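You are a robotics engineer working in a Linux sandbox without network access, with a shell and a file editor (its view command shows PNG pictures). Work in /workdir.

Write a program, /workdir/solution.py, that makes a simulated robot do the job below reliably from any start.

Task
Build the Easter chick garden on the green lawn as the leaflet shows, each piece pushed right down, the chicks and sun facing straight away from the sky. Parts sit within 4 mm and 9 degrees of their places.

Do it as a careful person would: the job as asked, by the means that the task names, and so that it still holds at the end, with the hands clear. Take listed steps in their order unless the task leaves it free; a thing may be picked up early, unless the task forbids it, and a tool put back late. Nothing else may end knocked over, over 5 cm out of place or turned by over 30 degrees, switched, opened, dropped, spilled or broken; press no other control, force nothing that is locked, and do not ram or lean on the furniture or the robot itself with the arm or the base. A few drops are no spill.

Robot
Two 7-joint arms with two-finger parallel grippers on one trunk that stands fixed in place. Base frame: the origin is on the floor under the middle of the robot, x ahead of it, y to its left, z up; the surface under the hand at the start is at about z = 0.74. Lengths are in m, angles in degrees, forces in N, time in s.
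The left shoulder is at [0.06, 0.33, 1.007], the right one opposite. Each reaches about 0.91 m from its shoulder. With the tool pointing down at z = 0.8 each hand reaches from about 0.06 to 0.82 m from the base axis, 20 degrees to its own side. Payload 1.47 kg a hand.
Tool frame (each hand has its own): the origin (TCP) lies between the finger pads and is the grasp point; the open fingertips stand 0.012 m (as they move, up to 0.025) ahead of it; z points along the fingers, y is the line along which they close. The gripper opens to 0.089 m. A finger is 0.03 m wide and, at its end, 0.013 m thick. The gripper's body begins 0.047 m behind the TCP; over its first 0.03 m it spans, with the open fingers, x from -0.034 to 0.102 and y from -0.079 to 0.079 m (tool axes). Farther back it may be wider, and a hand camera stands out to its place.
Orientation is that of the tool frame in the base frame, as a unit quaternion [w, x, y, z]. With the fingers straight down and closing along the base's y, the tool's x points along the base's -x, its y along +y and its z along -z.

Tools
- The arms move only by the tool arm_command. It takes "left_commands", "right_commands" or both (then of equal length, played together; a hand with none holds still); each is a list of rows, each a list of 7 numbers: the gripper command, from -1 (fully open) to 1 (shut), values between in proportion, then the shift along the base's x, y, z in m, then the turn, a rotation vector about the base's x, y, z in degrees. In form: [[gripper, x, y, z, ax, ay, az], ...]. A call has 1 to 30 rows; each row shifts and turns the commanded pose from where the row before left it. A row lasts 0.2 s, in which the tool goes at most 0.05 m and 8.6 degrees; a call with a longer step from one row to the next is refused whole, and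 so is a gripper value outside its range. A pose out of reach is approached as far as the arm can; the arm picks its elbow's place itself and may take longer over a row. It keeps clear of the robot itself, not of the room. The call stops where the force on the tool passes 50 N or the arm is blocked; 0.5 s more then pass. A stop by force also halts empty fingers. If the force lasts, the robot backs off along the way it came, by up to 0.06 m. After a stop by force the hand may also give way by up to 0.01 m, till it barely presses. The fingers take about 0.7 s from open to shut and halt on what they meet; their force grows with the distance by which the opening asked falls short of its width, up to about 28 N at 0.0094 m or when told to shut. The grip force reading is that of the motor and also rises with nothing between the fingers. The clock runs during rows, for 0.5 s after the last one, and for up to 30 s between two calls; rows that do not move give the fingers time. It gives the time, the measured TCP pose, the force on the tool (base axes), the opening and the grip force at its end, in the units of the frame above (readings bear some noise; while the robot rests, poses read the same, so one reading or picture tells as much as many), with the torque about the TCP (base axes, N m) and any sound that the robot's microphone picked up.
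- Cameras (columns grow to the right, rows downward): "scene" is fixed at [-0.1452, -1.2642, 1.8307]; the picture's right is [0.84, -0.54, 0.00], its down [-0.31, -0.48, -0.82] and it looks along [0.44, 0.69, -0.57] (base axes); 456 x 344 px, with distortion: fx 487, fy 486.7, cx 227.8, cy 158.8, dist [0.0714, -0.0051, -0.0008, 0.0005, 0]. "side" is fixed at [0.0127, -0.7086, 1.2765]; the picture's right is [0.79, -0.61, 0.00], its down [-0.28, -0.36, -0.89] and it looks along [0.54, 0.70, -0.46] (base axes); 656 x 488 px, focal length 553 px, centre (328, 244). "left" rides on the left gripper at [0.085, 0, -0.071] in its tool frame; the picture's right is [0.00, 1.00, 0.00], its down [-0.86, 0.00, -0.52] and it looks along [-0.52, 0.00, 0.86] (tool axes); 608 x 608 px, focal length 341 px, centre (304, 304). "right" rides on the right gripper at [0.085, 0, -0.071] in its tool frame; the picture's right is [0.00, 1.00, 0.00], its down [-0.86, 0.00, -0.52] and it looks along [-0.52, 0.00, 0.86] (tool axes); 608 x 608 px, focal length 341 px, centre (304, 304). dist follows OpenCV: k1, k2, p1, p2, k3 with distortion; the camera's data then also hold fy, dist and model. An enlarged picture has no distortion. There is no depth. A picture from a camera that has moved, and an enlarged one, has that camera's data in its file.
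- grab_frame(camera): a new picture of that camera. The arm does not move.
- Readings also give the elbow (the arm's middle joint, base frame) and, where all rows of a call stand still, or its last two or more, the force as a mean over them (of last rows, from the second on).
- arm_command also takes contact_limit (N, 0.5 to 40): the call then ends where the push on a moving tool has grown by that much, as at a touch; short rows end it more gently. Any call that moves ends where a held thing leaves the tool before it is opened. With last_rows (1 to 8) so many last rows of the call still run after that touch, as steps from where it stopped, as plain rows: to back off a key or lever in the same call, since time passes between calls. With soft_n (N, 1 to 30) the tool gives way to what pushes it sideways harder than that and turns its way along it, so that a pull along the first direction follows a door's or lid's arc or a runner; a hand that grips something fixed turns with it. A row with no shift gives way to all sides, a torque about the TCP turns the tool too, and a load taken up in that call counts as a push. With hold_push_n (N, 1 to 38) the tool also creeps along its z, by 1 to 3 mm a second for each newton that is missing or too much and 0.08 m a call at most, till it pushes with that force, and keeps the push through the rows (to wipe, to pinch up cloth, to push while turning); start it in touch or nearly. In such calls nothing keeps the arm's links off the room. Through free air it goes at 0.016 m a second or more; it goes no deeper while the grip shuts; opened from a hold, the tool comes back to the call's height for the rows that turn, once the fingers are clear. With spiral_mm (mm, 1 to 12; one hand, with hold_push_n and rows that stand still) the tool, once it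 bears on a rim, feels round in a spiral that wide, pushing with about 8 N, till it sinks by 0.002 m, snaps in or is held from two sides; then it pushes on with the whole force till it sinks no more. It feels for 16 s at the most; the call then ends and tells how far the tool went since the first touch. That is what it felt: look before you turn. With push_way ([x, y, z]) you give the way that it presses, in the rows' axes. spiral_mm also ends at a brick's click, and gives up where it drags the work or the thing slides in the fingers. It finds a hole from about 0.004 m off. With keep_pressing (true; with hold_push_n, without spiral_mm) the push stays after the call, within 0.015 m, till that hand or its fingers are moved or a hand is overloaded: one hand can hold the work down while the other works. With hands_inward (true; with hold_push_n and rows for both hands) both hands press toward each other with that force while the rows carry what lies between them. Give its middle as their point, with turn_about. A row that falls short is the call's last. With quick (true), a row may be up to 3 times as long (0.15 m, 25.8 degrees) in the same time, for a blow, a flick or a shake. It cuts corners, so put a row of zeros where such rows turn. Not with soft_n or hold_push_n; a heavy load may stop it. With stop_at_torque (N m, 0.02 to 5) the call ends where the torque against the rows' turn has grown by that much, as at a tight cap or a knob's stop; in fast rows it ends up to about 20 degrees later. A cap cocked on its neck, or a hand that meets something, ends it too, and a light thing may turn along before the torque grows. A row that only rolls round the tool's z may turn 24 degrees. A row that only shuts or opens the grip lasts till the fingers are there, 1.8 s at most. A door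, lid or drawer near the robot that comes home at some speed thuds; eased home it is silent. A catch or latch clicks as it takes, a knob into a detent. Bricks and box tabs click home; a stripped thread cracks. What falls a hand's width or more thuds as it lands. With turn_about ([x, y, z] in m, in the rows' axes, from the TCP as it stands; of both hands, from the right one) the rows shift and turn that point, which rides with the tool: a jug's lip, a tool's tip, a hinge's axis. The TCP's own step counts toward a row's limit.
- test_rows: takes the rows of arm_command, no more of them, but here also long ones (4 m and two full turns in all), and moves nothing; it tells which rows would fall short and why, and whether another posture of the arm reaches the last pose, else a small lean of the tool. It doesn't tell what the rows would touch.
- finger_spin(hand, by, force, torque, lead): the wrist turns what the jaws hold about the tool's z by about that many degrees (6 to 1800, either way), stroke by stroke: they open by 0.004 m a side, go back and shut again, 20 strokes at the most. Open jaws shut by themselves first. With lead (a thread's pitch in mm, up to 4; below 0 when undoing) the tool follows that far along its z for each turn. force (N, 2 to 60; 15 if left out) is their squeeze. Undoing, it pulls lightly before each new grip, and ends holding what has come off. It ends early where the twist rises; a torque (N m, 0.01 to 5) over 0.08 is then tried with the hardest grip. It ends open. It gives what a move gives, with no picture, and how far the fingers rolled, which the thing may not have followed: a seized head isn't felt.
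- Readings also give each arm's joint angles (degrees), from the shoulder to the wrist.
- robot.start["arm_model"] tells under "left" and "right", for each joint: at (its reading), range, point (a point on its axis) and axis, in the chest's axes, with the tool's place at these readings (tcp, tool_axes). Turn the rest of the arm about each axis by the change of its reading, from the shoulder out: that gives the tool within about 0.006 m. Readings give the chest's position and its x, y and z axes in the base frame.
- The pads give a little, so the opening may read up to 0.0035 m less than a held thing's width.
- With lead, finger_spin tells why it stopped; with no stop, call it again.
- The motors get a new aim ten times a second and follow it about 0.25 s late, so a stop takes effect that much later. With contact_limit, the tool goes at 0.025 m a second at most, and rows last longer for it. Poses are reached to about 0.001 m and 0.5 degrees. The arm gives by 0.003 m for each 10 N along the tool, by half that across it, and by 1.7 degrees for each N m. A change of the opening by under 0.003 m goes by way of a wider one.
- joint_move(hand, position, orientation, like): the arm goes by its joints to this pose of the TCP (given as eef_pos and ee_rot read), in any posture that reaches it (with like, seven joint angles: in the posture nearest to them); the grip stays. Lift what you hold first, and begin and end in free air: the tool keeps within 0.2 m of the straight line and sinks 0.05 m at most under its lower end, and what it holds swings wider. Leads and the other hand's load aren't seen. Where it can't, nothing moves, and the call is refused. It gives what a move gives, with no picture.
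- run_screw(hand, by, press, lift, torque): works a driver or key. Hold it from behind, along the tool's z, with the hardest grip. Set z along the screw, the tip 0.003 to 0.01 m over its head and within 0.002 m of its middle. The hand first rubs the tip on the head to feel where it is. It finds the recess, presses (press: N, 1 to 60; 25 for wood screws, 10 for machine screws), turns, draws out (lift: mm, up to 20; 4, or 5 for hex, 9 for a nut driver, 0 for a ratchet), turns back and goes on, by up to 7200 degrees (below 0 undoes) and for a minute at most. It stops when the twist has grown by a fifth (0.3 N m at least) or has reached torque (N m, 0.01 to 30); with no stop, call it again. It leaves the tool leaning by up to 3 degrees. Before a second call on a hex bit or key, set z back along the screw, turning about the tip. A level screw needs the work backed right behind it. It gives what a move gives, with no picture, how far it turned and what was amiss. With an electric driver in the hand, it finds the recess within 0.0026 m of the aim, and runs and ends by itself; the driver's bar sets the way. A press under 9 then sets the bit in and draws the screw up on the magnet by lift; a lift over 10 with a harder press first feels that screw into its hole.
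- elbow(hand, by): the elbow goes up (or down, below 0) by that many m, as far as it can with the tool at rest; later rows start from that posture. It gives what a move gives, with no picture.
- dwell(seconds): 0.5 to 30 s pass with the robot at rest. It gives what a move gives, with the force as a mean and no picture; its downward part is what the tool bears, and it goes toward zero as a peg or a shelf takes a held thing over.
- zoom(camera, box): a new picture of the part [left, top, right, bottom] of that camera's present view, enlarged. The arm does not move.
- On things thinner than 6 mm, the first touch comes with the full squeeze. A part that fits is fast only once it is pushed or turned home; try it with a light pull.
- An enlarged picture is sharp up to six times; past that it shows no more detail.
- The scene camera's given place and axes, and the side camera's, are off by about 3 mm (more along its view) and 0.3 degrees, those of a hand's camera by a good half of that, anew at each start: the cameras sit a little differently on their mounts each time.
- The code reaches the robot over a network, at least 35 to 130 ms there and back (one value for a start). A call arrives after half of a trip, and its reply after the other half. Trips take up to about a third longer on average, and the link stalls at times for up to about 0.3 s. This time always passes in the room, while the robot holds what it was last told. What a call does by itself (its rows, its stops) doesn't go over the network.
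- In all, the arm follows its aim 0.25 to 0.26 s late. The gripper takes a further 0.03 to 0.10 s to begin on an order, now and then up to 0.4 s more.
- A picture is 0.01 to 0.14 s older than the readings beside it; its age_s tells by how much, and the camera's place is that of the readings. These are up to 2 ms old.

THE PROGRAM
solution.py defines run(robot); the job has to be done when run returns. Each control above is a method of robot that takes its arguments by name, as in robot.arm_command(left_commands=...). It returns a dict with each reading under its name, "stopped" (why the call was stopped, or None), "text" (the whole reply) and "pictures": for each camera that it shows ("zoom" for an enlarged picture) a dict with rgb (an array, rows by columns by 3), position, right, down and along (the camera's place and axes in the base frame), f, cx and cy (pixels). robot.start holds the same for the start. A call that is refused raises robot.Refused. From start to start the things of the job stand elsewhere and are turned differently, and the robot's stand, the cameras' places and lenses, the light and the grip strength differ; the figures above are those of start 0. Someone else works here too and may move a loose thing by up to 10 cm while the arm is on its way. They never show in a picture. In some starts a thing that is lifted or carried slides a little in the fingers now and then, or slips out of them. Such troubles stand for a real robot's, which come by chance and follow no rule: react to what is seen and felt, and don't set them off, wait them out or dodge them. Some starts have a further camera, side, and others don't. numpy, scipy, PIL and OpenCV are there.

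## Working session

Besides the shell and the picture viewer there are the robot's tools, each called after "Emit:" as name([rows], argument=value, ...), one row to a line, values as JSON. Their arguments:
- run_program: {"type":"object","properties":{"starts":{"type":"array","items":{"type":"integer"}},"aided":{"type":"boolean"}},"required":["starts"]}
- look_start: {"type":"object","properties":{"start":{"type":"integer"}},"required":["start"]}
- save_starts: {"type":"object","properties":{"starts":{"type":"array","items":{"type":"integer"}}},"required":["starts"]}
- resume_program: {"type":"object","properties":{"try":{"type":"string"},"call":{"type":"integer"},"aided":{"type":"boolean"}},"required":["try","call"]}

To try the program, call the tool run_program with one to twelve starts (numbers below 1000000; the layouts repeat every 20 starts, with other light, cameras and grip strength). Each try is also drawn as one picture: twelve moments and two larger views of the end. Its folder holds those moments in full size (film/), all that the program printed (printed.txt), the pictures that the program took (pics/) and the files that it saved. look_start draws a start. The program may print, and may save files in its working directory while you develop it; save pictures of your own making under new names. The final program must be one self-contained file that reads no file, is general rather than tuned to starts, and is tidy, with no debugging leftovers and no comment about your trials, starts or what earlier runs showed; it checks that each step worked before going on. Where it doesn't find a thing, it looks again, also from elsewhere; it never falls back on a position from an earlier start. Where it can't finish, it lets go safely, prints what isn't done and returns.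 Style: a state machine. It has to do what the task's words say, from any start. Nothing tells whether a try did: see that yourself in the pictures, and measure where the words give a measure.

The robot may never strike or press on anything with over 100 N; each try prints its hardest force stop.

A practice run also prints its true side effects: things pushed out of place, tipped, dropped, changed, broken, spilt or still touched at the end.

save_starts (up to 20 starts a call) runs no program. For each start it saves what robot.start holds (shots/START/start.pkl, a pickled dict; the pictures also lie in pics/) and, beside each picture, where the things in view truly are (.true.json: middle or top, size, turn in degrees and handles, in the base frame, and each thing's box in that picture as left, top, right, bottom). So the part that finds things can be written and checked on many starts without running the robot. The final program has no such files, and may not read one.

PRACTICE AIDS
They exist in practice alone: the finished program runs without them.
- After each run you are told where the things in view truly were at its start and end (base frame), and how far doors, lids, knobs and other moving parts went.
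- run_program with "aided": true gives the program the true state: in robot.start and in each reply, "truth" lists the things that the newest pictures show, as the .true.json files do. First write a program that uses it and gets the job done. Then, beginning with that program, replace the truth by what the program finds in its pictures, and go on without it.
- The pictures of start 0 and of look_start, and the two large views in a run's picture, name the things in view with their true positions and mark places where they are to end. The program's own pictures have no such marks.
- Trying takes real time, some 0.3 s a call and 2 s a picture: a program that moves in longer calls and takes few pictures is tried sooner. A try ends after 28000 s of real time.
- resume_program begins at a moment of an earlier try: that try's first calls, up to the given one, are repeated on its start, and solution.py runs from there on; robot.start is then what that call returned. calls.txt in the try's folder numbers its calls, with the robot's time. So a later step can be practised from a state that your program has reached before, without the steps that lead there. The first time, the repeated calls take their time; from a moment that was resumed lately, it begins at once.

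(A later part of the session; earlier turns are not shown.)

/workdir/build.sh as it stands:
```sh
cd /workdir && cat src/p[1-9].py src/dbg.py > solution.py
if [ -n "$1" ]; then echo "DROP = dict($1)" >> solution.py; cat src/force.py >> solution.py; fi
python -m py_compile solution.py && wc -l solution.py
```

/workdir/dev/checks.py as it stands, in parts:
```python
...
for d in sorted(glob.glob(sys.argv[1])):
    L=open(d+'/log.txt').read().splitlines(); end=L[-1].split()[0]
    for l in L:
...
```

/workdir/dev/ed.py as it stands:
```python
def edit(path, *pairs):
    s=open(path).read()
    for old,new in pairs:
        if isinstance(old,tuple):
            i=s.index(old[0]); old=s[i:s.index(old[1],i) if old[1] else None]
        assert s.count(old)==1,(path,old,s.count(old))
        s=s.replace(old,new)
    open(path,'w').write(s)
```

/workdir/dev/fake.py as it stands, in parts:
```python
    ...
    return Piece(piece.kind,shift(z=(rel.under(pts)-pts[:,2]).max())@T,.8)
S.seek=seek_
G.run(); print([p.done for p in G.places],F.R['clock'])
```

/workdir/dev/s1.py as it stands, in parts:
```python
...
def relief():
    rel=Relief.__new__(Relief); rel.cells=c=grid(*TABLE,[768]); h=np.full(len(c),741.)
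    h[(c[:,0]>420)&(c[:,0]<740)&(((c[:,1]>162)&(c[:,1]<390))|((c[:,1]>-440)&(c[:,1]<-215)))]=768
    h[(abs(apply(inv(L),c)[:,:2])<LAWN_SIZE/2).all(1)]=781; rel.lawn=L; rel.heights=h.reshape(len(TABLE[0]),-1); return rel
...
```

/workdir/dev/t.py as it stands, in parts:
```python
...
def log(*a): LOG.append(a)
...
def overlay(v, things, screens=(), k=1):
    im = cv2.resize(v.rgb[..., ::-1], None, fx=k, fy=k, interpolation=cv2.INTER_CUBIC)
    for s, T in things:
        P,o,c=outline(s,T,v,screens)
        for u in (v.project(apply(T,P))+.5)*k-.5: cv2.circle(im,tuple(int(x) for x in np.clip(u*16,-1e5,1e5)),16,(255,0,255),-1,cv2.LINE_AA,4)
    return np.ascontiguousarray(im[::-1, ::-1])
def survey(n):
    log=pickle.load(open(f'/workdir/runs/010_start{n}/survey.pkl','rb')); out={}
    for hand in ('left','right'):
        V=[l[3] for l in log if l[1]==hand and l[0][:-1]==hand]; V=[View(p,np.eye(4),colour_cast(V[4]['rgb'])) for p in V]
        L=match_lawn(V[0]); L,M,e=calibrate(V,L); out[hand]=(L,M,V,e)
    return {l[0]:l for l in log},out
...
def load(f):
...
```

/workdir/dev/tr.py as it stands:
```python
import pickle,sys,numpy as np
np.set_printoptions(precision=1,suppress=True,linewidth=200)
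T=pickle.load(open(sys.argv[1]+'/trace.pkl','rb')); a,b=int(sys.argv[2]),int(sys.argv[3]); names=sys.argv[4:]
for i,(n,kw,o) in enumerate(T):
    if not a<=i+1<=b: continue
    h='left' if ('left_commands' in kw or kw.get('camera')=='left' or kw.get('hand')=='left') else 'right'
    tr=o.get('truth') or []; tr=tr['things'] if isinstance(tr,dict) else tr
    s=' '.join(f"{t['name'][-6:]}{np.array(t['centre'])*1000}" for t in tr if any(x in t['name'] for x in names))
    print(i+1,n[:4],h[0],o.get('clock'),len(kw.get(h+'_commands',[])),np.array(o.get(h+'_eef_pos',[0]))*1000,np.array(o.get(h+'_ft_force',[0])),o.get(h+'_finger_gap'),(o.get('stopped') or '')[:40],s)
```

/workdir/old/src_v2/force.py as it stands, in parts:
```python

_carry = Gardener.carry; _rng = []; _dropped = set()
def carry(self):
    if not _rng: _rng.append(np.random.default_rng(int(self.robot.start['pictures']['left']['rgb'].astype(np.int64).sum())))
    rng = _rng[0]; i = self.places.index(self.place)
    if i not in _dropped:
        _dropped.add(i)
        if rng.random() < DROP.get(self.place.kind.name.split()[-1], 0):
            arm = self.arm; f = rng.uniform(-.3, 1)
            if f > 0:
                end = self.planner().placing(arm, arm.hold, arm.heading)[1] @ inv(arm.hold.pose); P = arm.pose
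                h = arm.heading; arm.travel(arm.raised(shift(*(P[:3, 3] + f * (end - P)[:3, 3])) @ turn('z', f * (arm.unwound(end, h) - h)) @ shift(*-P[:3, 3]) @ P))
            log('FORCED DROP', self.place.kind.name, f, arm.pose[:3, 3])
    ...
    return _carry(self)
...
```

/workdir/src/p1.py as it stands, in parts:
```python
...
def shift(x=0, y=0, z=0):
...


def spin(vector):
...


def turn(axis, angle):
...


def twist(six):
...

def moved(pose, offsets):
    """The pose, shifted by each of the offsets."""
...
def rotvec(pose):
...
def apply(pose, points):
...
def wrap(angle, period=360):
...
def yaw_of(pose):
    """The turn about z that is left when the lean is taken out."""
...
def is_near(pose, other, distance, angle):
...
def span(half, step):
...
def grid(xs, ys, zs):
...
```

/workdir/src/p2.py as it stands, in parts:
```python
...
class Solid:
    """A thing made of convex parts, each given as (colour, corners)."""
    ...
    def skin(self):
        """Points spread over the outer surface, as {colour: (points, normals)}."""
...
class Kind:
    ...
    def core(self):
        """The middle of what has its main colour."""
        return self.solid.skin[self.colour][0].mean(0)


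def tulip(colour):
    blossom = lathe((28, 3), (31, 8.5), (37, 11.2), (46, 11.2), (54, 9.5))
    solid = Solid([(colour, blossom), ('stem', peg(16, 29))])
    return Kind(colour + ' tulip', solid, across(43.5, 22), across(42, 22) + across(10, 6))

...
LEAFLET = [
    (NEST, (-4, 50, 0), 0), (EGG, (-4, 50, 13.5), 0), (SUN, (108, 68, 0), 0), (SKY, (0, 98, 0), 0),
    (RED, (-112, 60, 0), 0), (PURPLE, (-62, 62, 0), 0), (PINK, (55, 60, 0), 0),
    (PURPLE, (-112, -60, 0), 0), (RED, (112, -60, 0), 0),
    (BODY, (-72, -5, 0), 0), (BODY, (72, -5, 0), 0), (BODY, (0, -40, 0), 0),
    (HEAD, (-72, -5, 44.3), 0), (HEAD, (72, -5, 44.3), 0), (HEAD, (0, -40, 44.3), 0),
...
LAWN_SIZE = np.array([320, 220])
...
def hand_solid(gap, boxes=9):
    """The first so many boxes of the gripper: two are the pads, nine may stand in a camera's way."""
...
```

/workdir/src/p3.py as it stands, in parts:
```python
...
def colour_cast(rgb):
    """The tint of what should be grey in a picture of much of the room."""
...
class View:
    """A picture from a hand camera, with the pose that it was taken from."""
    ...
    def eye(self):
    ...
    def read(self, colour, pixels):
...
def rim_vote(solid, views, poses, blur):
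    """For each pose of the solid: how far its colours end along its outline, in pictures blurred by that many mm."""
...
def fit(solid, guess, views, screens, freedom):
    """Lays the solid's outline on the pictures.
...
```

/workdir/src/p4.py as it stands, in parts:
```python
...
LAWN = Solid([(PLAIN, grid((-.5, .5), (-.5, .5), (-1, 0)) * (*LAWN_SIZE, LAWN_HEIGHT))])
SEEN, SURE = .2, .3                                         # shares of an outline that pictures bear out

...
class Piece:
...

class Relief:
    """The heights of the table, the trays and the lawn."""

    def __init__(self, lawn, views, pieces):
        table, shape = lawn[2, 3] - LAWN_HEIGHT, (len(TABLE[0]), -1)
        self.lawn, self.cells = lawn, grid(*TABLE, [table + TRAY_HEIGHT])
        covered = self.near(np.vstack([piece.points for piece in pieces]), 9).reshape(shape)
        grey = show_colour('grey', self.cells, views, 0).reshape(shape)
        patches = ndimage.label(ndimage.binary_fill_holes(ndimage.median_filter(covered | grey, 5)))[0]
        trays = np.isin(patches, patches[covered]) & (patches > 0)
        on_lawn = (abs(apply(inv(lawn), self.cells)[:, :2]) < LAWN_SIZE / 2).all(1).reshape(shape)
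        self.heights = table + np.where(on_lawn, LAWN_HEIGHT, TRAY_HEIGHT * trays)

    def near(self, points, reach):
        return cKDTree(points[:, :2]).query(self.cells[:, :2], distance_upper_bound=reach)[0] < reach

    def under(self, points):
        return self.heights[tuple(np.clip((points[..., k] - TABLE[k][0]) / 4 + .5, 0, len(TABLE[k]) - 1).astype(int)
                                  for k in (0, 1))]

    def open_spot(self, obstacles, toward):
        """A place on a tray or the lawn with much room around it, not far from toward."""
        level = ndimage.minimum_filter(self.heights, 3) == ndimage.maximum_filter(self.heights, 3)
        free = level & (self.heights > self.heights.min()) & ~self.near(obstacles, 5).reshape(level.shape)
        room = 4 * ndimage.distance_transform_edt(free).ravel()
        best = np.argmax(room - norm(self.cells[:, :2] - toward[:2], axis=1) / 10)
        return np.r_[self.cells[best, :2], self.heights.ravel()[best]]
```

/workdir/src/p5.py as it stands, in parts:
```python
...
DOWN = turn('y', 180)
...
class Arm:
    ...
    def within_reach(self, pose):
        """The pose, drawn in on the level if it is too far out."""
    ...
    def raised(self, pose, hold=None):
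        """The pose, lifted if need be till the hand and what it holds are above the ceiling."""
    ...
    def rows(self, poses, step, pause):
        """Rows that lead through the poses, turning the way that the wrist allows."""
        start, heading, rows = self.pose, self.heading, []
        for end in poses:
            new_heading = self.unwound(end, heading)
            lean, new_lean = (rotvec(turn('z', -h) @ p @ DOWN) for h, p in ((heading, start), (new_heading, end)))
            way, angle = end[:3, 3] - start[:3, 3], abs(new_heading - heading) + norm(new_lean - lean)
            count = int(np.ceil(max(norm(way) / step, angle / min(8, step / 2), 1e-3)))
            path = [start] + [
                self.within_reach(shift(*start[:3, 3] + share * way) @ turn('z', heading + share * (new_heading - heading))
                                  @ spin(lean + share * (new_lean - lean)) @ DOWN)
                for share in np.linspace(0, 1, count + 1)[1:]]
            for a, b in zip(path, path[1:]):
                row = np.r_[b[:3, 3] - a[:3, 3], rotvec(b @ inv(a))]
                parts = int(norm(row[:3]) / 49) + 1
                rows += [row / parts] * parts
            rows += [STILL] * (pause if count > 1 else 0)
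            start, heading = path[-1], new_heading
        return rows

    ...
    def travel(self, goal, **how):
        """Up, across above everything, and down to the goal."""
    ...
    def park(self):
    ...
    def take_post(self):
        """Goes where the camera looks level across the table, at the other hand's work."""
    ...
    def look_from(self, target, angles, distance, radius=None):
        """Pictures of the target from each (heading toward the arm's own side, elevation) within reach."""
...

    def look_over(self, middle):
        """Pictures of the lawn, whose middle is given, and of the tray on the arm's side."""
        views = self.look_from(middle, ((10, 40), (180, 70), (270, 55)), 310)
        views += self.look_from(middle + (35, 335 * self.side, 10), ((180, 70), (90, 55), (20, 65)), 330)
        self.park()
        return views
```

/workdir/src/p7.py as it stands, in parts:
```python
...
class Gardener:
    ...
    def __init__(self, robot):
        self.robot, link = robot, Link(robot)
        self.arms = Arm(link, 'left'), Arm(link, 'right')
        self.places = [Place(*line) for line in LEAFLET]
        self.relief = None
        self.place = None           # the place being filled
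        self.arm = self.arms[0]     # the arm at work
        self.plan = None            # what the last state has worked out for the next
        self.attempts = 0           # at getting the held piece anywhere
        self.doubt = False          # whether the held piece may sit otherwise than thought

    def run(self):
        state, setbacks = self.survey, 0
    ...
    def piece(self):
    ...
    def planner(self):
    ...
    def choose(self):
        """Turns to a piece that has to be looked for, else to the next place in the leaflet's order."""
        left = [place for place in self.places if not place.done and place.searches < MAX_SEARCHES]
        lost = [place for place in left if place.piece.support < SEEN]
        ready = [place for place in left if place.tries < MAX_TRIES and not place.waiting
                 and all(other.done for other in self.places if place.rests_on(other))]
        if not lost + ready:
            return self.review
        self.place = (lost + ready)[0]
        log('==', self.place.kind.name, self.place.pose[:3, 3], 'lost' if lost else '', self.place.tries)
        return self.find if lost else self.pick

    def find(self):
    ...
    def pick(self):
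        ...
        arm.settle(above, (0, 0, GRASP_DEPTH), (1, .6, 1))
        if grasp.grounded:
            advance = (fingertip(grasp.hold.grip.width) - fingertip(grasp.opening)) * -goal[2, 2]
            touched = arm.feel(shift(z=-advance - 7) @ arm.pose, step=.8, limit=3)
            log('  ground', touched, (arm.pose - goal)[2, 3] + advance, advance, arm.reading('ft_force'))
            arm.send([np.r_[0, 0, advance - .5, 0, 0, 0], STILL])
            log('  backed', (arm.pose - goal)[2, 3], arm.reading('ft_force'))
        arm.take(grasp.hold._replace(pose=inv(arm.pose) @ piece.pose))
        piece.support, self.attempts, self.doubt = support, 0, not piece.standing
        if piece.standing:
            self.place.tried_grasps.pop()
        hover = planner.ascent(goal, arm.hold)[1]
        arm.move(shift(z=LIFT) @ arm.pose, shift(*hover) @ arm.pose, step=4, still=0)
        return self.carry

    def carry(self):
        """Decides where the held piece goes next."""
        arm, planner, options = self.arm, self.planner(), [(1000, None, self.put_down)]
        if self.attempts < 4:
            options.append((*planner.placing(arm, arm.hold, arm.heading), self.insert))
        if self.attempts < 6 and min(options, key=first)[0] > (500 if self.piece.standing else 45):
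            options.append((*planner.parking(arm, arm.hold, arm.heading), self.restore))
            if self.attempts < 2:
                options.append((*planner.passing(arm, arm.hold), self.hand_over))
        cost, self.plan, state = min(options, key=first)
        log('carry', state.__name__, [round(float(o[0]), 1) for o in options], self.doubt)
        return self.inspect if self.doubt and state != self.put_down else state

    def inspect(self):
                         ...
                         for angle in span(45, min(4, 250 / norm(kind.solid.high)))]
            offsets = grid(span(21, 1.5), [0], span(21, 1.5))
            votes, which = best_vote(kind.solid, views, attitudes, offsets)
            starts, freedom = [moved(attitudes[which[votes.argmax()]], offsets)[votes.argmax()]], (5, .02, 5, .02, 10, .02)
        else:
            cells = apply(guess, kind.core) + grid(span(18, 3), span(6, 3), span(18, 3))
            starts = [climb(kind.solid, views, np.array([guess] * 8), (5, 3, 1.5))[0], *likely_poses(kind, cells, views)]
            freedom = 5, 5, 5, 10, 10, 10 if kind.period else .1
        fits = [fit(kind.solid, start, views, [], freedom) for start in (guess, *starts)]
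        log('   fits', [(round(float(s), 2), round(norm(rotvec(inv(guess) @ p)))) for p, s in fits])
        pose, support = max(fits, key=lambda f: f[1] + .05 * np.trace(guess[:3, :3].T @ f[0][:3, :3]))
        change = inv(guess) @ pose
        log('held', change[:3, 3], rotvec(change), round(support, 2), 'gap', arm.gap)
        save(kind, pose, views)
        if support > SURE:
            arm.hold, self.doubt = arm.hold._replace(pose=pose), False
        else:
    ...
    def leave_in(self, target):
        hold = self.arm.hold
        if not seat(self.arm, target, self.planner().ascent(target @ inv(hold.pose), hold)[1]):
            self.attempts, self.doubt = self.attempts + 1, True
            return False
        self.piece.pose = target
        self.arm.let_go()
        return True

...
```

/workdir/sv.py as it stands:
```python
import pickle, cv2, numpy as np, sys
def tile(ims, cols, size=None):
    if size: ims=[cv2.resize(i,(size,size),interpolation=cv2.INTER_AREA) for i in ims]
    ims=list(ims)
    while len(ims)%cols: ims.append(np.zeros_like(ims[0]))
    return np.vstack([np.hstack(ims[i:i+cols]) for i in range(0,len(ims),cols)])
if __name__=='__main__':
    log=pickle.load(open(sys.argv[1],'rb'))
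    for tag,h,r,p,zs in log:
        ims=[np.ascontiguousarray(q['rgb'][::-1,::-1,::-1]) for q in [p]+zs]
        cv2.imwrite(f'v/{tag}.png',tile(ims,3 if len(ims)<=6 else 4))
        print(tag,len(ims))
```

```bash
cd /workdir && python dev/tr.py runs/016_start43 203 213 | cut -c1-200; python - <<'EOF'
import pickle,numpy as np
np.set_printoptions(precision=1,suppress=True,linewidth=200)
T=pickle.load(open('runs/016_start43/trace.pkl','rb'))
for i in (208,209,210):
    n,kw,o=T[i]; k=list(kw)[0]; r=np.array(kw[k]); r[:,1:4]*=1000
    print(k,o['stopped']); print(r[::2,1:]); print(o['left_eef_pos'],o['right_eef_pos'],o['left_joint angles'],o['right_joint angles']); print(o['text'][:300])
EOF
ls runs/016_start43/pics | tail -50 | tr '\n' ' '
```

```text
203 arm_ l 562.0 1 [560.  147.4 830.7] [ 0.1 -0.2  0.3] 0.0028  
204 arm_ l 565.3 13 [559.6 147.9 875.4] [0.3 0.5 0.4] 0.0028  
205 arm_ l 570.4 17 [ 520.4   29.8 1013.9] [0.2 0.7 0.2] 0.0028  
206 zoom r None 0 [0] [0] None  
207 arm_ l 574.7 18 [ 519.1   30.3 1013.3] [ 0.  -0.5  0.1] 0.0028  
208 zoom r None 0 [0] [0] None  
209 arm_ r 583.5 30 [ 520.8 -221.6 1029.5] [-0.4  0.1 -0.1] 0.0183  
210 arm_ r 587.2 16 [ 520.5 -173.1 1040. ] [-0.1 -0.4 -0.2] 0.0183  
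211 arm_ l 591.5 22 [ 520.2   39.2 1054.6] [-0.6  0.9 -0.5] 0.0 stopped in row 19 (left hand): the held  
212 arm_ l 592.6 3 [ 520.    38.9 1055.1] [0.5 0.1 0.3] 0.0  
213 arm_ r 597.6 19 [ 400.5 -378.5 1036.3] [-0.2 -0.2 -0.8] 0.0888  
right_commands None
[[ 0.   0.  11.4 -0.   0.   0. ]
 [-0.   3.6  0.8 -3.6 -0.4  4.3]
 [-0.   3.6  0.8 -3.5 -1.   4.3]
 [-0.   3.6  0.8 -3.3 -1.5  4.3]
 [-0.   3.6  0.8 -3.1 -1.9  4.3]
 [-0.   3.6  0.8 -2.7 -2.4  4.3]
 [-0.   3.6  0.8 -2.4 -2.8  4.3]
 [-0.   3.6  0.8 -1.9 -3.1  4.3]
 [-0.   3.6  0.8 -1.4 -3.3  4.3]
 [-0.   3.6  0.8 -0.9 -3.5  4.3]
 [-0.   3.6  0.8 -0.4 -3.6  4.3]
 [-0.   3.6  0.8  0.2 -3.6  4.3]
 [-0.   3.6  0.8  0.7 -3.6  4.3]
 [-0.   3.6  0.8  1.2 -3.4  4.3]
 [-0.   3.6  0.8  1.7 -3.2  4.3]]
[0.5191, 0.0304, 1.0134] [0.5208, -0.2216, 1.0295] [58.9, 15.7, -30.0, 91.8, 8.1, 74.7, -17.0] [26.3, -22.2, -15.6, 141.2, 16.4, 28.4, -36.7]
clock: 583.5
left_eef_pos: [0.5191, 0.0304, 1.0134]
left_ee_rot: [0.0, 0.925, -0.379, 0.0]
left_ft_force: [0.3, 0.8, -0.1]
left_torque: [0.0, -0.03, -0.02]
left_finger_gap: 0.0028
left_grip_force: 25.4
left_joint angles: [58.9, 15.7, -30.0, 91.8, 8.1, 74.7, -17.0]
left_elbow: [0.1464, 0.2397, 1.2762
right_commands None
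[[-0.   3.6  0.8  2.2 -2.9  4.3]
 [-0.   3.6  0.8  2.6 -2.6  4.3]
 [-0.   3.6  0.8  2.9 -2.1  4.3]
 [-0.   3.6  0.8  3.2 -1.7  4.3]
 [-0.   3.6  0.8  3.4 -1.2  4.3]
 [-0.   3.6  0.8  3.6 -0.7  4.3]
 [-0.   3.6  0.8  3.6 -0.1  4.3]
 [ 0.   0.   0.   0.   0.  -0. ]]
[0.5192, 0.0303, 1.0134] [0.5205, -0.1731, 1.04] [58.8, 15.8, -30.0, 91.7, 8.1, 74.7, -17.0] [97.4, -48.5, -92.8, 124.4, 42.1, 57.2, -114.0]
clock: 587.2
left_eef_pos: [0.5192, 0.0303, 1.0134]
left_ee_rot: [0.0, 0.925, -0.379, 0.0]
left_ft_force: [-0.2, -0.3, 0.6]
left_mean force: [0.12, -0.16, -0.36]
left_torque: [-0.01, 0.0, 0.0]
left_finger_gap: 0.0028
left_grip_force: 25.3
left_joint angles: [58.8, 15.8, -30.0, 91.7, 8.1, 74.7, -17.0
left_commands stopped in row 19 (left hand): the held thing left the tool; the commanded pose is now the measured one
[[ 0.   0.   0.   0.   0.  -0. ]
 [ 0.   0.5  2.5 -3.6 -3.2 -2.7]
 [ 0.   0.5  2.5 -3.9 -2.9 -2.7]
 [ 0.   0.5  2.5 -4.2 -2.5 -2.7]
 [ 0.   0.5  2.5 -4.4 -2.1 -2.7]
 [ 0.   0.5  2.5 -4.6 -1.7 -2.7]
 [ 0.   0.5  2.5 -4.7 -1.2 -2.7]
 [ 0.   0.5  2.5 -4.8 -0.8 -2.7]
 [ 0.   0.5  2.5 -4.8 -0.3 -2.7]
 [ 0.   0.   0.   0.   0.   0. ]
 [ 0.   0.   0.   0.   0.   0. ]]
[0.5202, 0.0392, 1.0546] [0.5207, -0.1736, 1.0396] [62.0, 6.2, -54.7, 123.4, 90.1, 77.2, -125.8] [97.4, -48.5, -92.8, 124.4, 42.1, 57.2, -113.9]
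clock: 591.5
left_eef_pos: [0.5202, 0.0392, 1.0546]
left_ee_rot: [0.429, 0.564, -0.539, 0.455]
left_ft_force: [-0.6, 0.9, -0.5]
left_torque: [-0.02, 0.01, 0.06]
left_finger_gap: 0.0
left_grip_force: 23.0
left_joint angles: [62.0, 6.2, -54.7, 123.4, 90.1, 77.2, -125.8]
left_elbow: [0.1271, 0.2971, 1.
195_zoom.json 195_zoom.png 211_zoom.json 211_zoom.png 213_zoom.json 213_zoom.png 216_zoom.json 216_zoom.png 218_zoom.json 218_zoom.png 221_zoom.json 221_zoom.png 223_zoom.json 223_zoom.png 226_zoom.json 226_zoom.png 228_zoom.json 228_zoom.png 233_zoom.json 233_zoom.png 242_zoom.json 242_zoom.png 244_zoom.json 244_zoom.png 252_zoom.json 252_zoom.png 254_zoom.json 254_zoom.png 256_zoom.json 256_zoom.png 259_zoom.json 259_zoom.png 262_zoom.json 262_zoom.png 264_zoom.json 264_zoom.png 266_zoom.json 266_zoom.png 268_zoom.json 268_zoom.png 273_zoom.json 273_zoom.png 281_zoom.json 281_zoom.png 283_zoom.json 283_zoom.png 299_zoom.json 299_zoom.png 300_zoom.json 300_zoom.png 
```

```bash
cd /workdir && ls runs/013_start28/pics | head -20 | tr '\n' ' '; ls runs/013_start28/pics | tail -8 | tr '\n' ' '; python - <<'EOF'
import cv2,glob,numpy as np
f=sorted(glob.glob('runs/013_start28/pics/*.png'))
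f0=[x for x in f if 'left' in x]
ims=[cv2.imread(x)[::-1,::-1] for x in (f0[1],f[-3],f[-1])]
cv2.imwrite('v/a.png',np.hstack([cv2.resize(i,(608,608)) for i in ims]))
EOF
```

```text
000_left.json 000_left.png 000_right.json 000_right.png 000_scene.json 000_scene.png 000_side.json 000_side.png 005_left.json 005_left.png 008_left.json 008_left.png 011_left.json 011_left.png 013_left.json 013_left.png 016_left.json 016_left.png 018_left.json 018_left.png 579_zoom.json 579_zoom.png 584_zoom.json 584_zoom.png 586_zoom.json 586_zoom.png 588_zoom.json 588_zoom.png 
```

View /workdir/v/a.png

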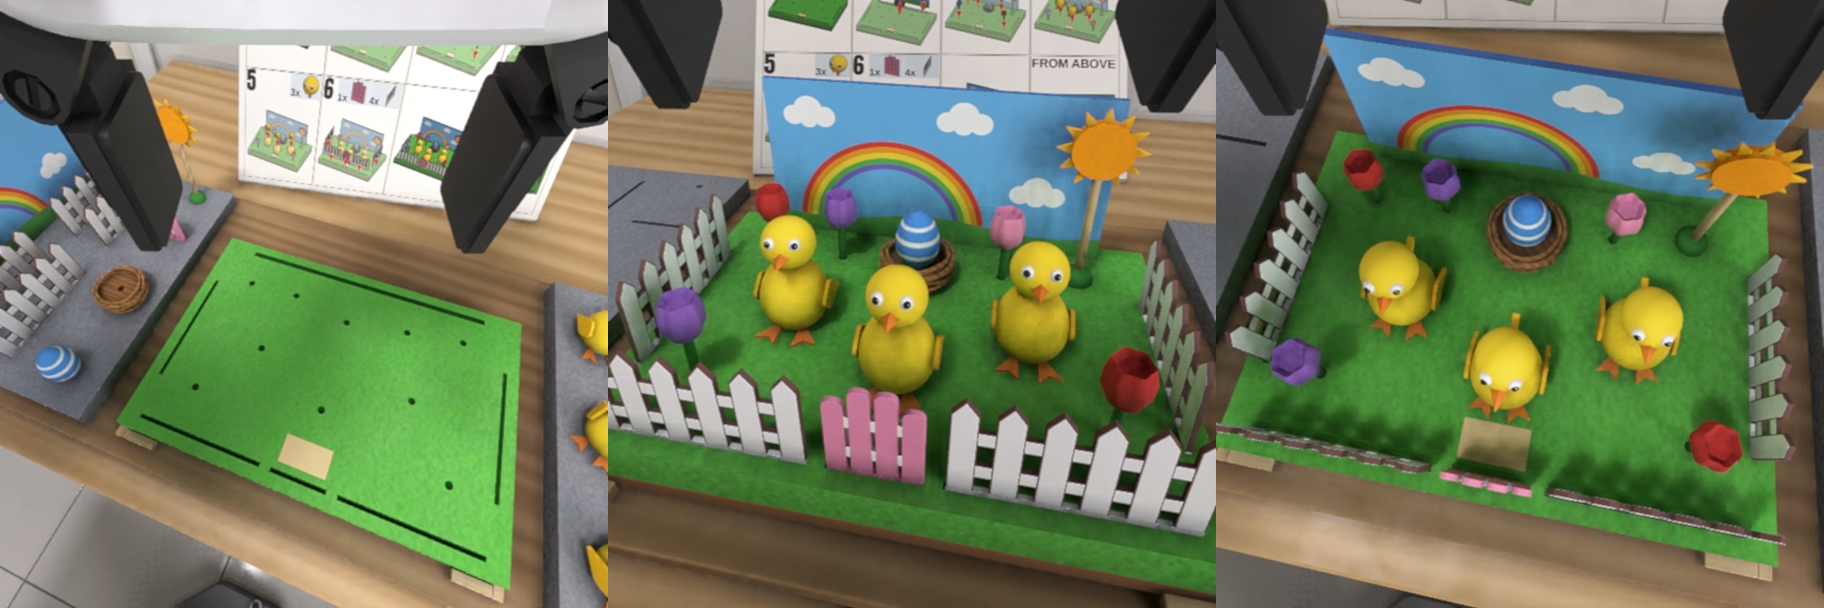

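```bash
cd /workdir && cat > dev/l1.py <<'EOF'
from t import *
import re
def turf(t,dx=0,dy=0): return Solid([('green', grid((-.5,.5),(-.5,.5),(-1,0))*(320+dx,220+dy,t))])
lg,out=survey(20)
L,M,V,e=out['left']
for t in (20,24,26,28,30,32,36,40):
    p,s=fit(turf(t),L,V[:4],[],(5,5,.05,.02,.02,2)); print(t,(inv(L)@p)[:3,3],rotvec(inv(L)@p),round(s,2))
tile([overlay(v,[(turf(28),L)]) for v in V[1:4]],'/workdir/v/a.png',3) if 0 else cv2.imwrite('/workdir/v/a.png',np.hstack([overlay(v,[(turf(28),L)]) for v in V[1:4]]))
EOF
cd dev && python l1.py
```

```text
20 [-0.06  0.23  0.02] [ 0.  0. -0.] 0.9
24 [0.02 0.18 0.02] [0.   0.   0.01] 0.84
26 [0.01 0.19 0.02] [0. 0. 0.] 0.83
28 [0.   0.2  0.02] [ 0.  0. -0.] 0.82
30 [-0.02  0.2   0.02] [ 0.  0. -0.] 0.81
32 [-0.04  0.21  0.02] [ 0.    0.   -0.01] 0.81
36 [-0.04  0.21  0.02] [ 0.    0.   -0.01] 0.81
40 [-0.04  0.21  0.02] [ 0.    0.   -0.01] 0.81
```

```bash
cd /workdir && cat > dev/l1.py <<'EOF'
from t import *
import re
def turf(t,dx=0,dy=0): return Solid([('green', grid((-.5,.5),(-.5,.5),(-1,0))*(320+dx,220+dy,t))])
lg,out=survey(20)
L,M,V,e=out['left']
for t in (12,14,16,17,18,19,20,21,22):
    p,s=fit(turf(t),L,V[:4],[],(5,5,.05,.02,.02,2)); print(t,(inv(L)@p)[:3,3],rotvec(inv(L)@p),round(s,2))
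T=turf(20)
def relocate(lawn, views, pieces):
    offsets = grid(span(100, 5), span(100, 5), [0])
    poses = np.vstack([moved(lawn @ turn('z', angle), offsets) for angle in span(12, 2)])
    guess = poses[rim_vote(T, views, poses, 4).argmax()]
    screens = [(piece.kind.solid, guess @ inv(lawn) @ piece.pose) for piece in pieces]
    return fit(T, guess, views, screens, (5, 5, .05, .02, .02, 2))
rng=np.random.default_rng(0)
def num(s): return np.array([float(x) for x in s.split()])
for n in range(28,40):
    d=f'/workdir/runs/013_start{n}'; lines=open(d+'/log.txt').read().split('\n')
    fs=sorted(glob.glob(d+'/pics/*_zoom.json'))[-3:]
    best=None
    for h in ('left','right'):
        l=[x for x in lines if ' lawn '+h in x][0]; a=[num(x) for x in re.findall(r'\[([^\]]*)\]',l)]
        L=shift(*a[0])@turn('z',-90)@spin(a[1]); M=twist(np.r_[a[2],a[3]])
        last=[x for x in lines if ' pick ' in x][-1]
        if h not in last: continue
        cast=colour_cast(cv2.imread(d+f'/pics/000_{h}.png')[...,::-1])
        V=[]
        for f in fs:
            j=json.load(open(f)); j['rgb']=cv2.imread(f[:-4]+'png')[...,::-1]; V.append(View(j,M,cast))
        wrong=shift(*rng.uniform(-60,60,2))@L@turn('z',rng.uniform(-8,8))
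        pieces=[Piece(k,wrong@shift(*p)@turn('z',a)) for k,p,a in LEAFLET]
        t0=time.time(); p,s=relocate(wrong,V,pieces); print(n,h,(inv(L)@p)[:3,3],rotvec(inv(L)@p),round(s,2),round(time.time()-t0,1))
EOF
cd dev && python l1.py
```

```text
12 [-0.06  0.26  0.02] [-0.    0.   -0.03] 0.82
14 [-0.1   0.27  0.02] [-0.   -0.   -0.03] 0.84
16 [-0.12  0.26  0.02] [-0.   -0.   -0.03] 0.85
17 [-0.13  0.26  0.02] [-0.   -0.   -0.03] 0.85
18 [-0.18  0.25  0.02] [ 0.   -0.   -0.03] 0.87
19 [-0.2   0.24  0.02] [ 0.   -0.   -0.02] 0.9
20 [-0.06  0.23  0.02] [ 0.  0. -0.] 0.9
21 [0.09 0.21 0.02] [ 0.  0. -0.] 0.9
22 [0.08 0.19 0.02] [0.   0.   0.01] 0.87
```

```bash
cd /workdir && grep " pick \|pick" runs/013_start28/log.txt | tail -2 | cut -c1-150; grep lawn runs/013_start28/log.txt; grep -v "^ *$" runs/013_start28/calls.txt | tail -6 | cut -c1-120; cat runs/013_start28/pics/588_zoom.json
```

```text
   964 #482 pick 180 0 cost 0.5 0.0 seen [-0.1 -0.3  0. ] -1.3 0.38
  1015 #506 pick 180 -25 cost 3.6 0.0 seen [-0.1 -0.8  0. ] 0.4 0.62
    36 #16 lawn left [545.5 -25.6 780.1] [ 0.  -0.1  0.1] [2.2 1.6 2.7] [-0.2  0.  -0.5] 0.06
    69 #31 lawn right [545.2 -25.  781.1] [-0.  0.  0.] [-0.2  0.6 -3.6] [ 0.1  0.1 -0.1] 0.05
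534 1075.3 s zoom
535 1078.5 s arm_command
536 1078.7 s zoom
537 1081.9 s arm_command
538 1082.0 s zoom
539 1097.4 s arm_command
{"position": [0.4615, -0.0395, 1.1178], "right": [-0.1781, 0.984, -0.0028], "down": [0.8849, 0.1614, 0.437], "along": [0.4304, 0.0753, -0.8995], "f": 523.7, "cx": 310.1, "cy": 411.5, "age_s": 0.053}
```

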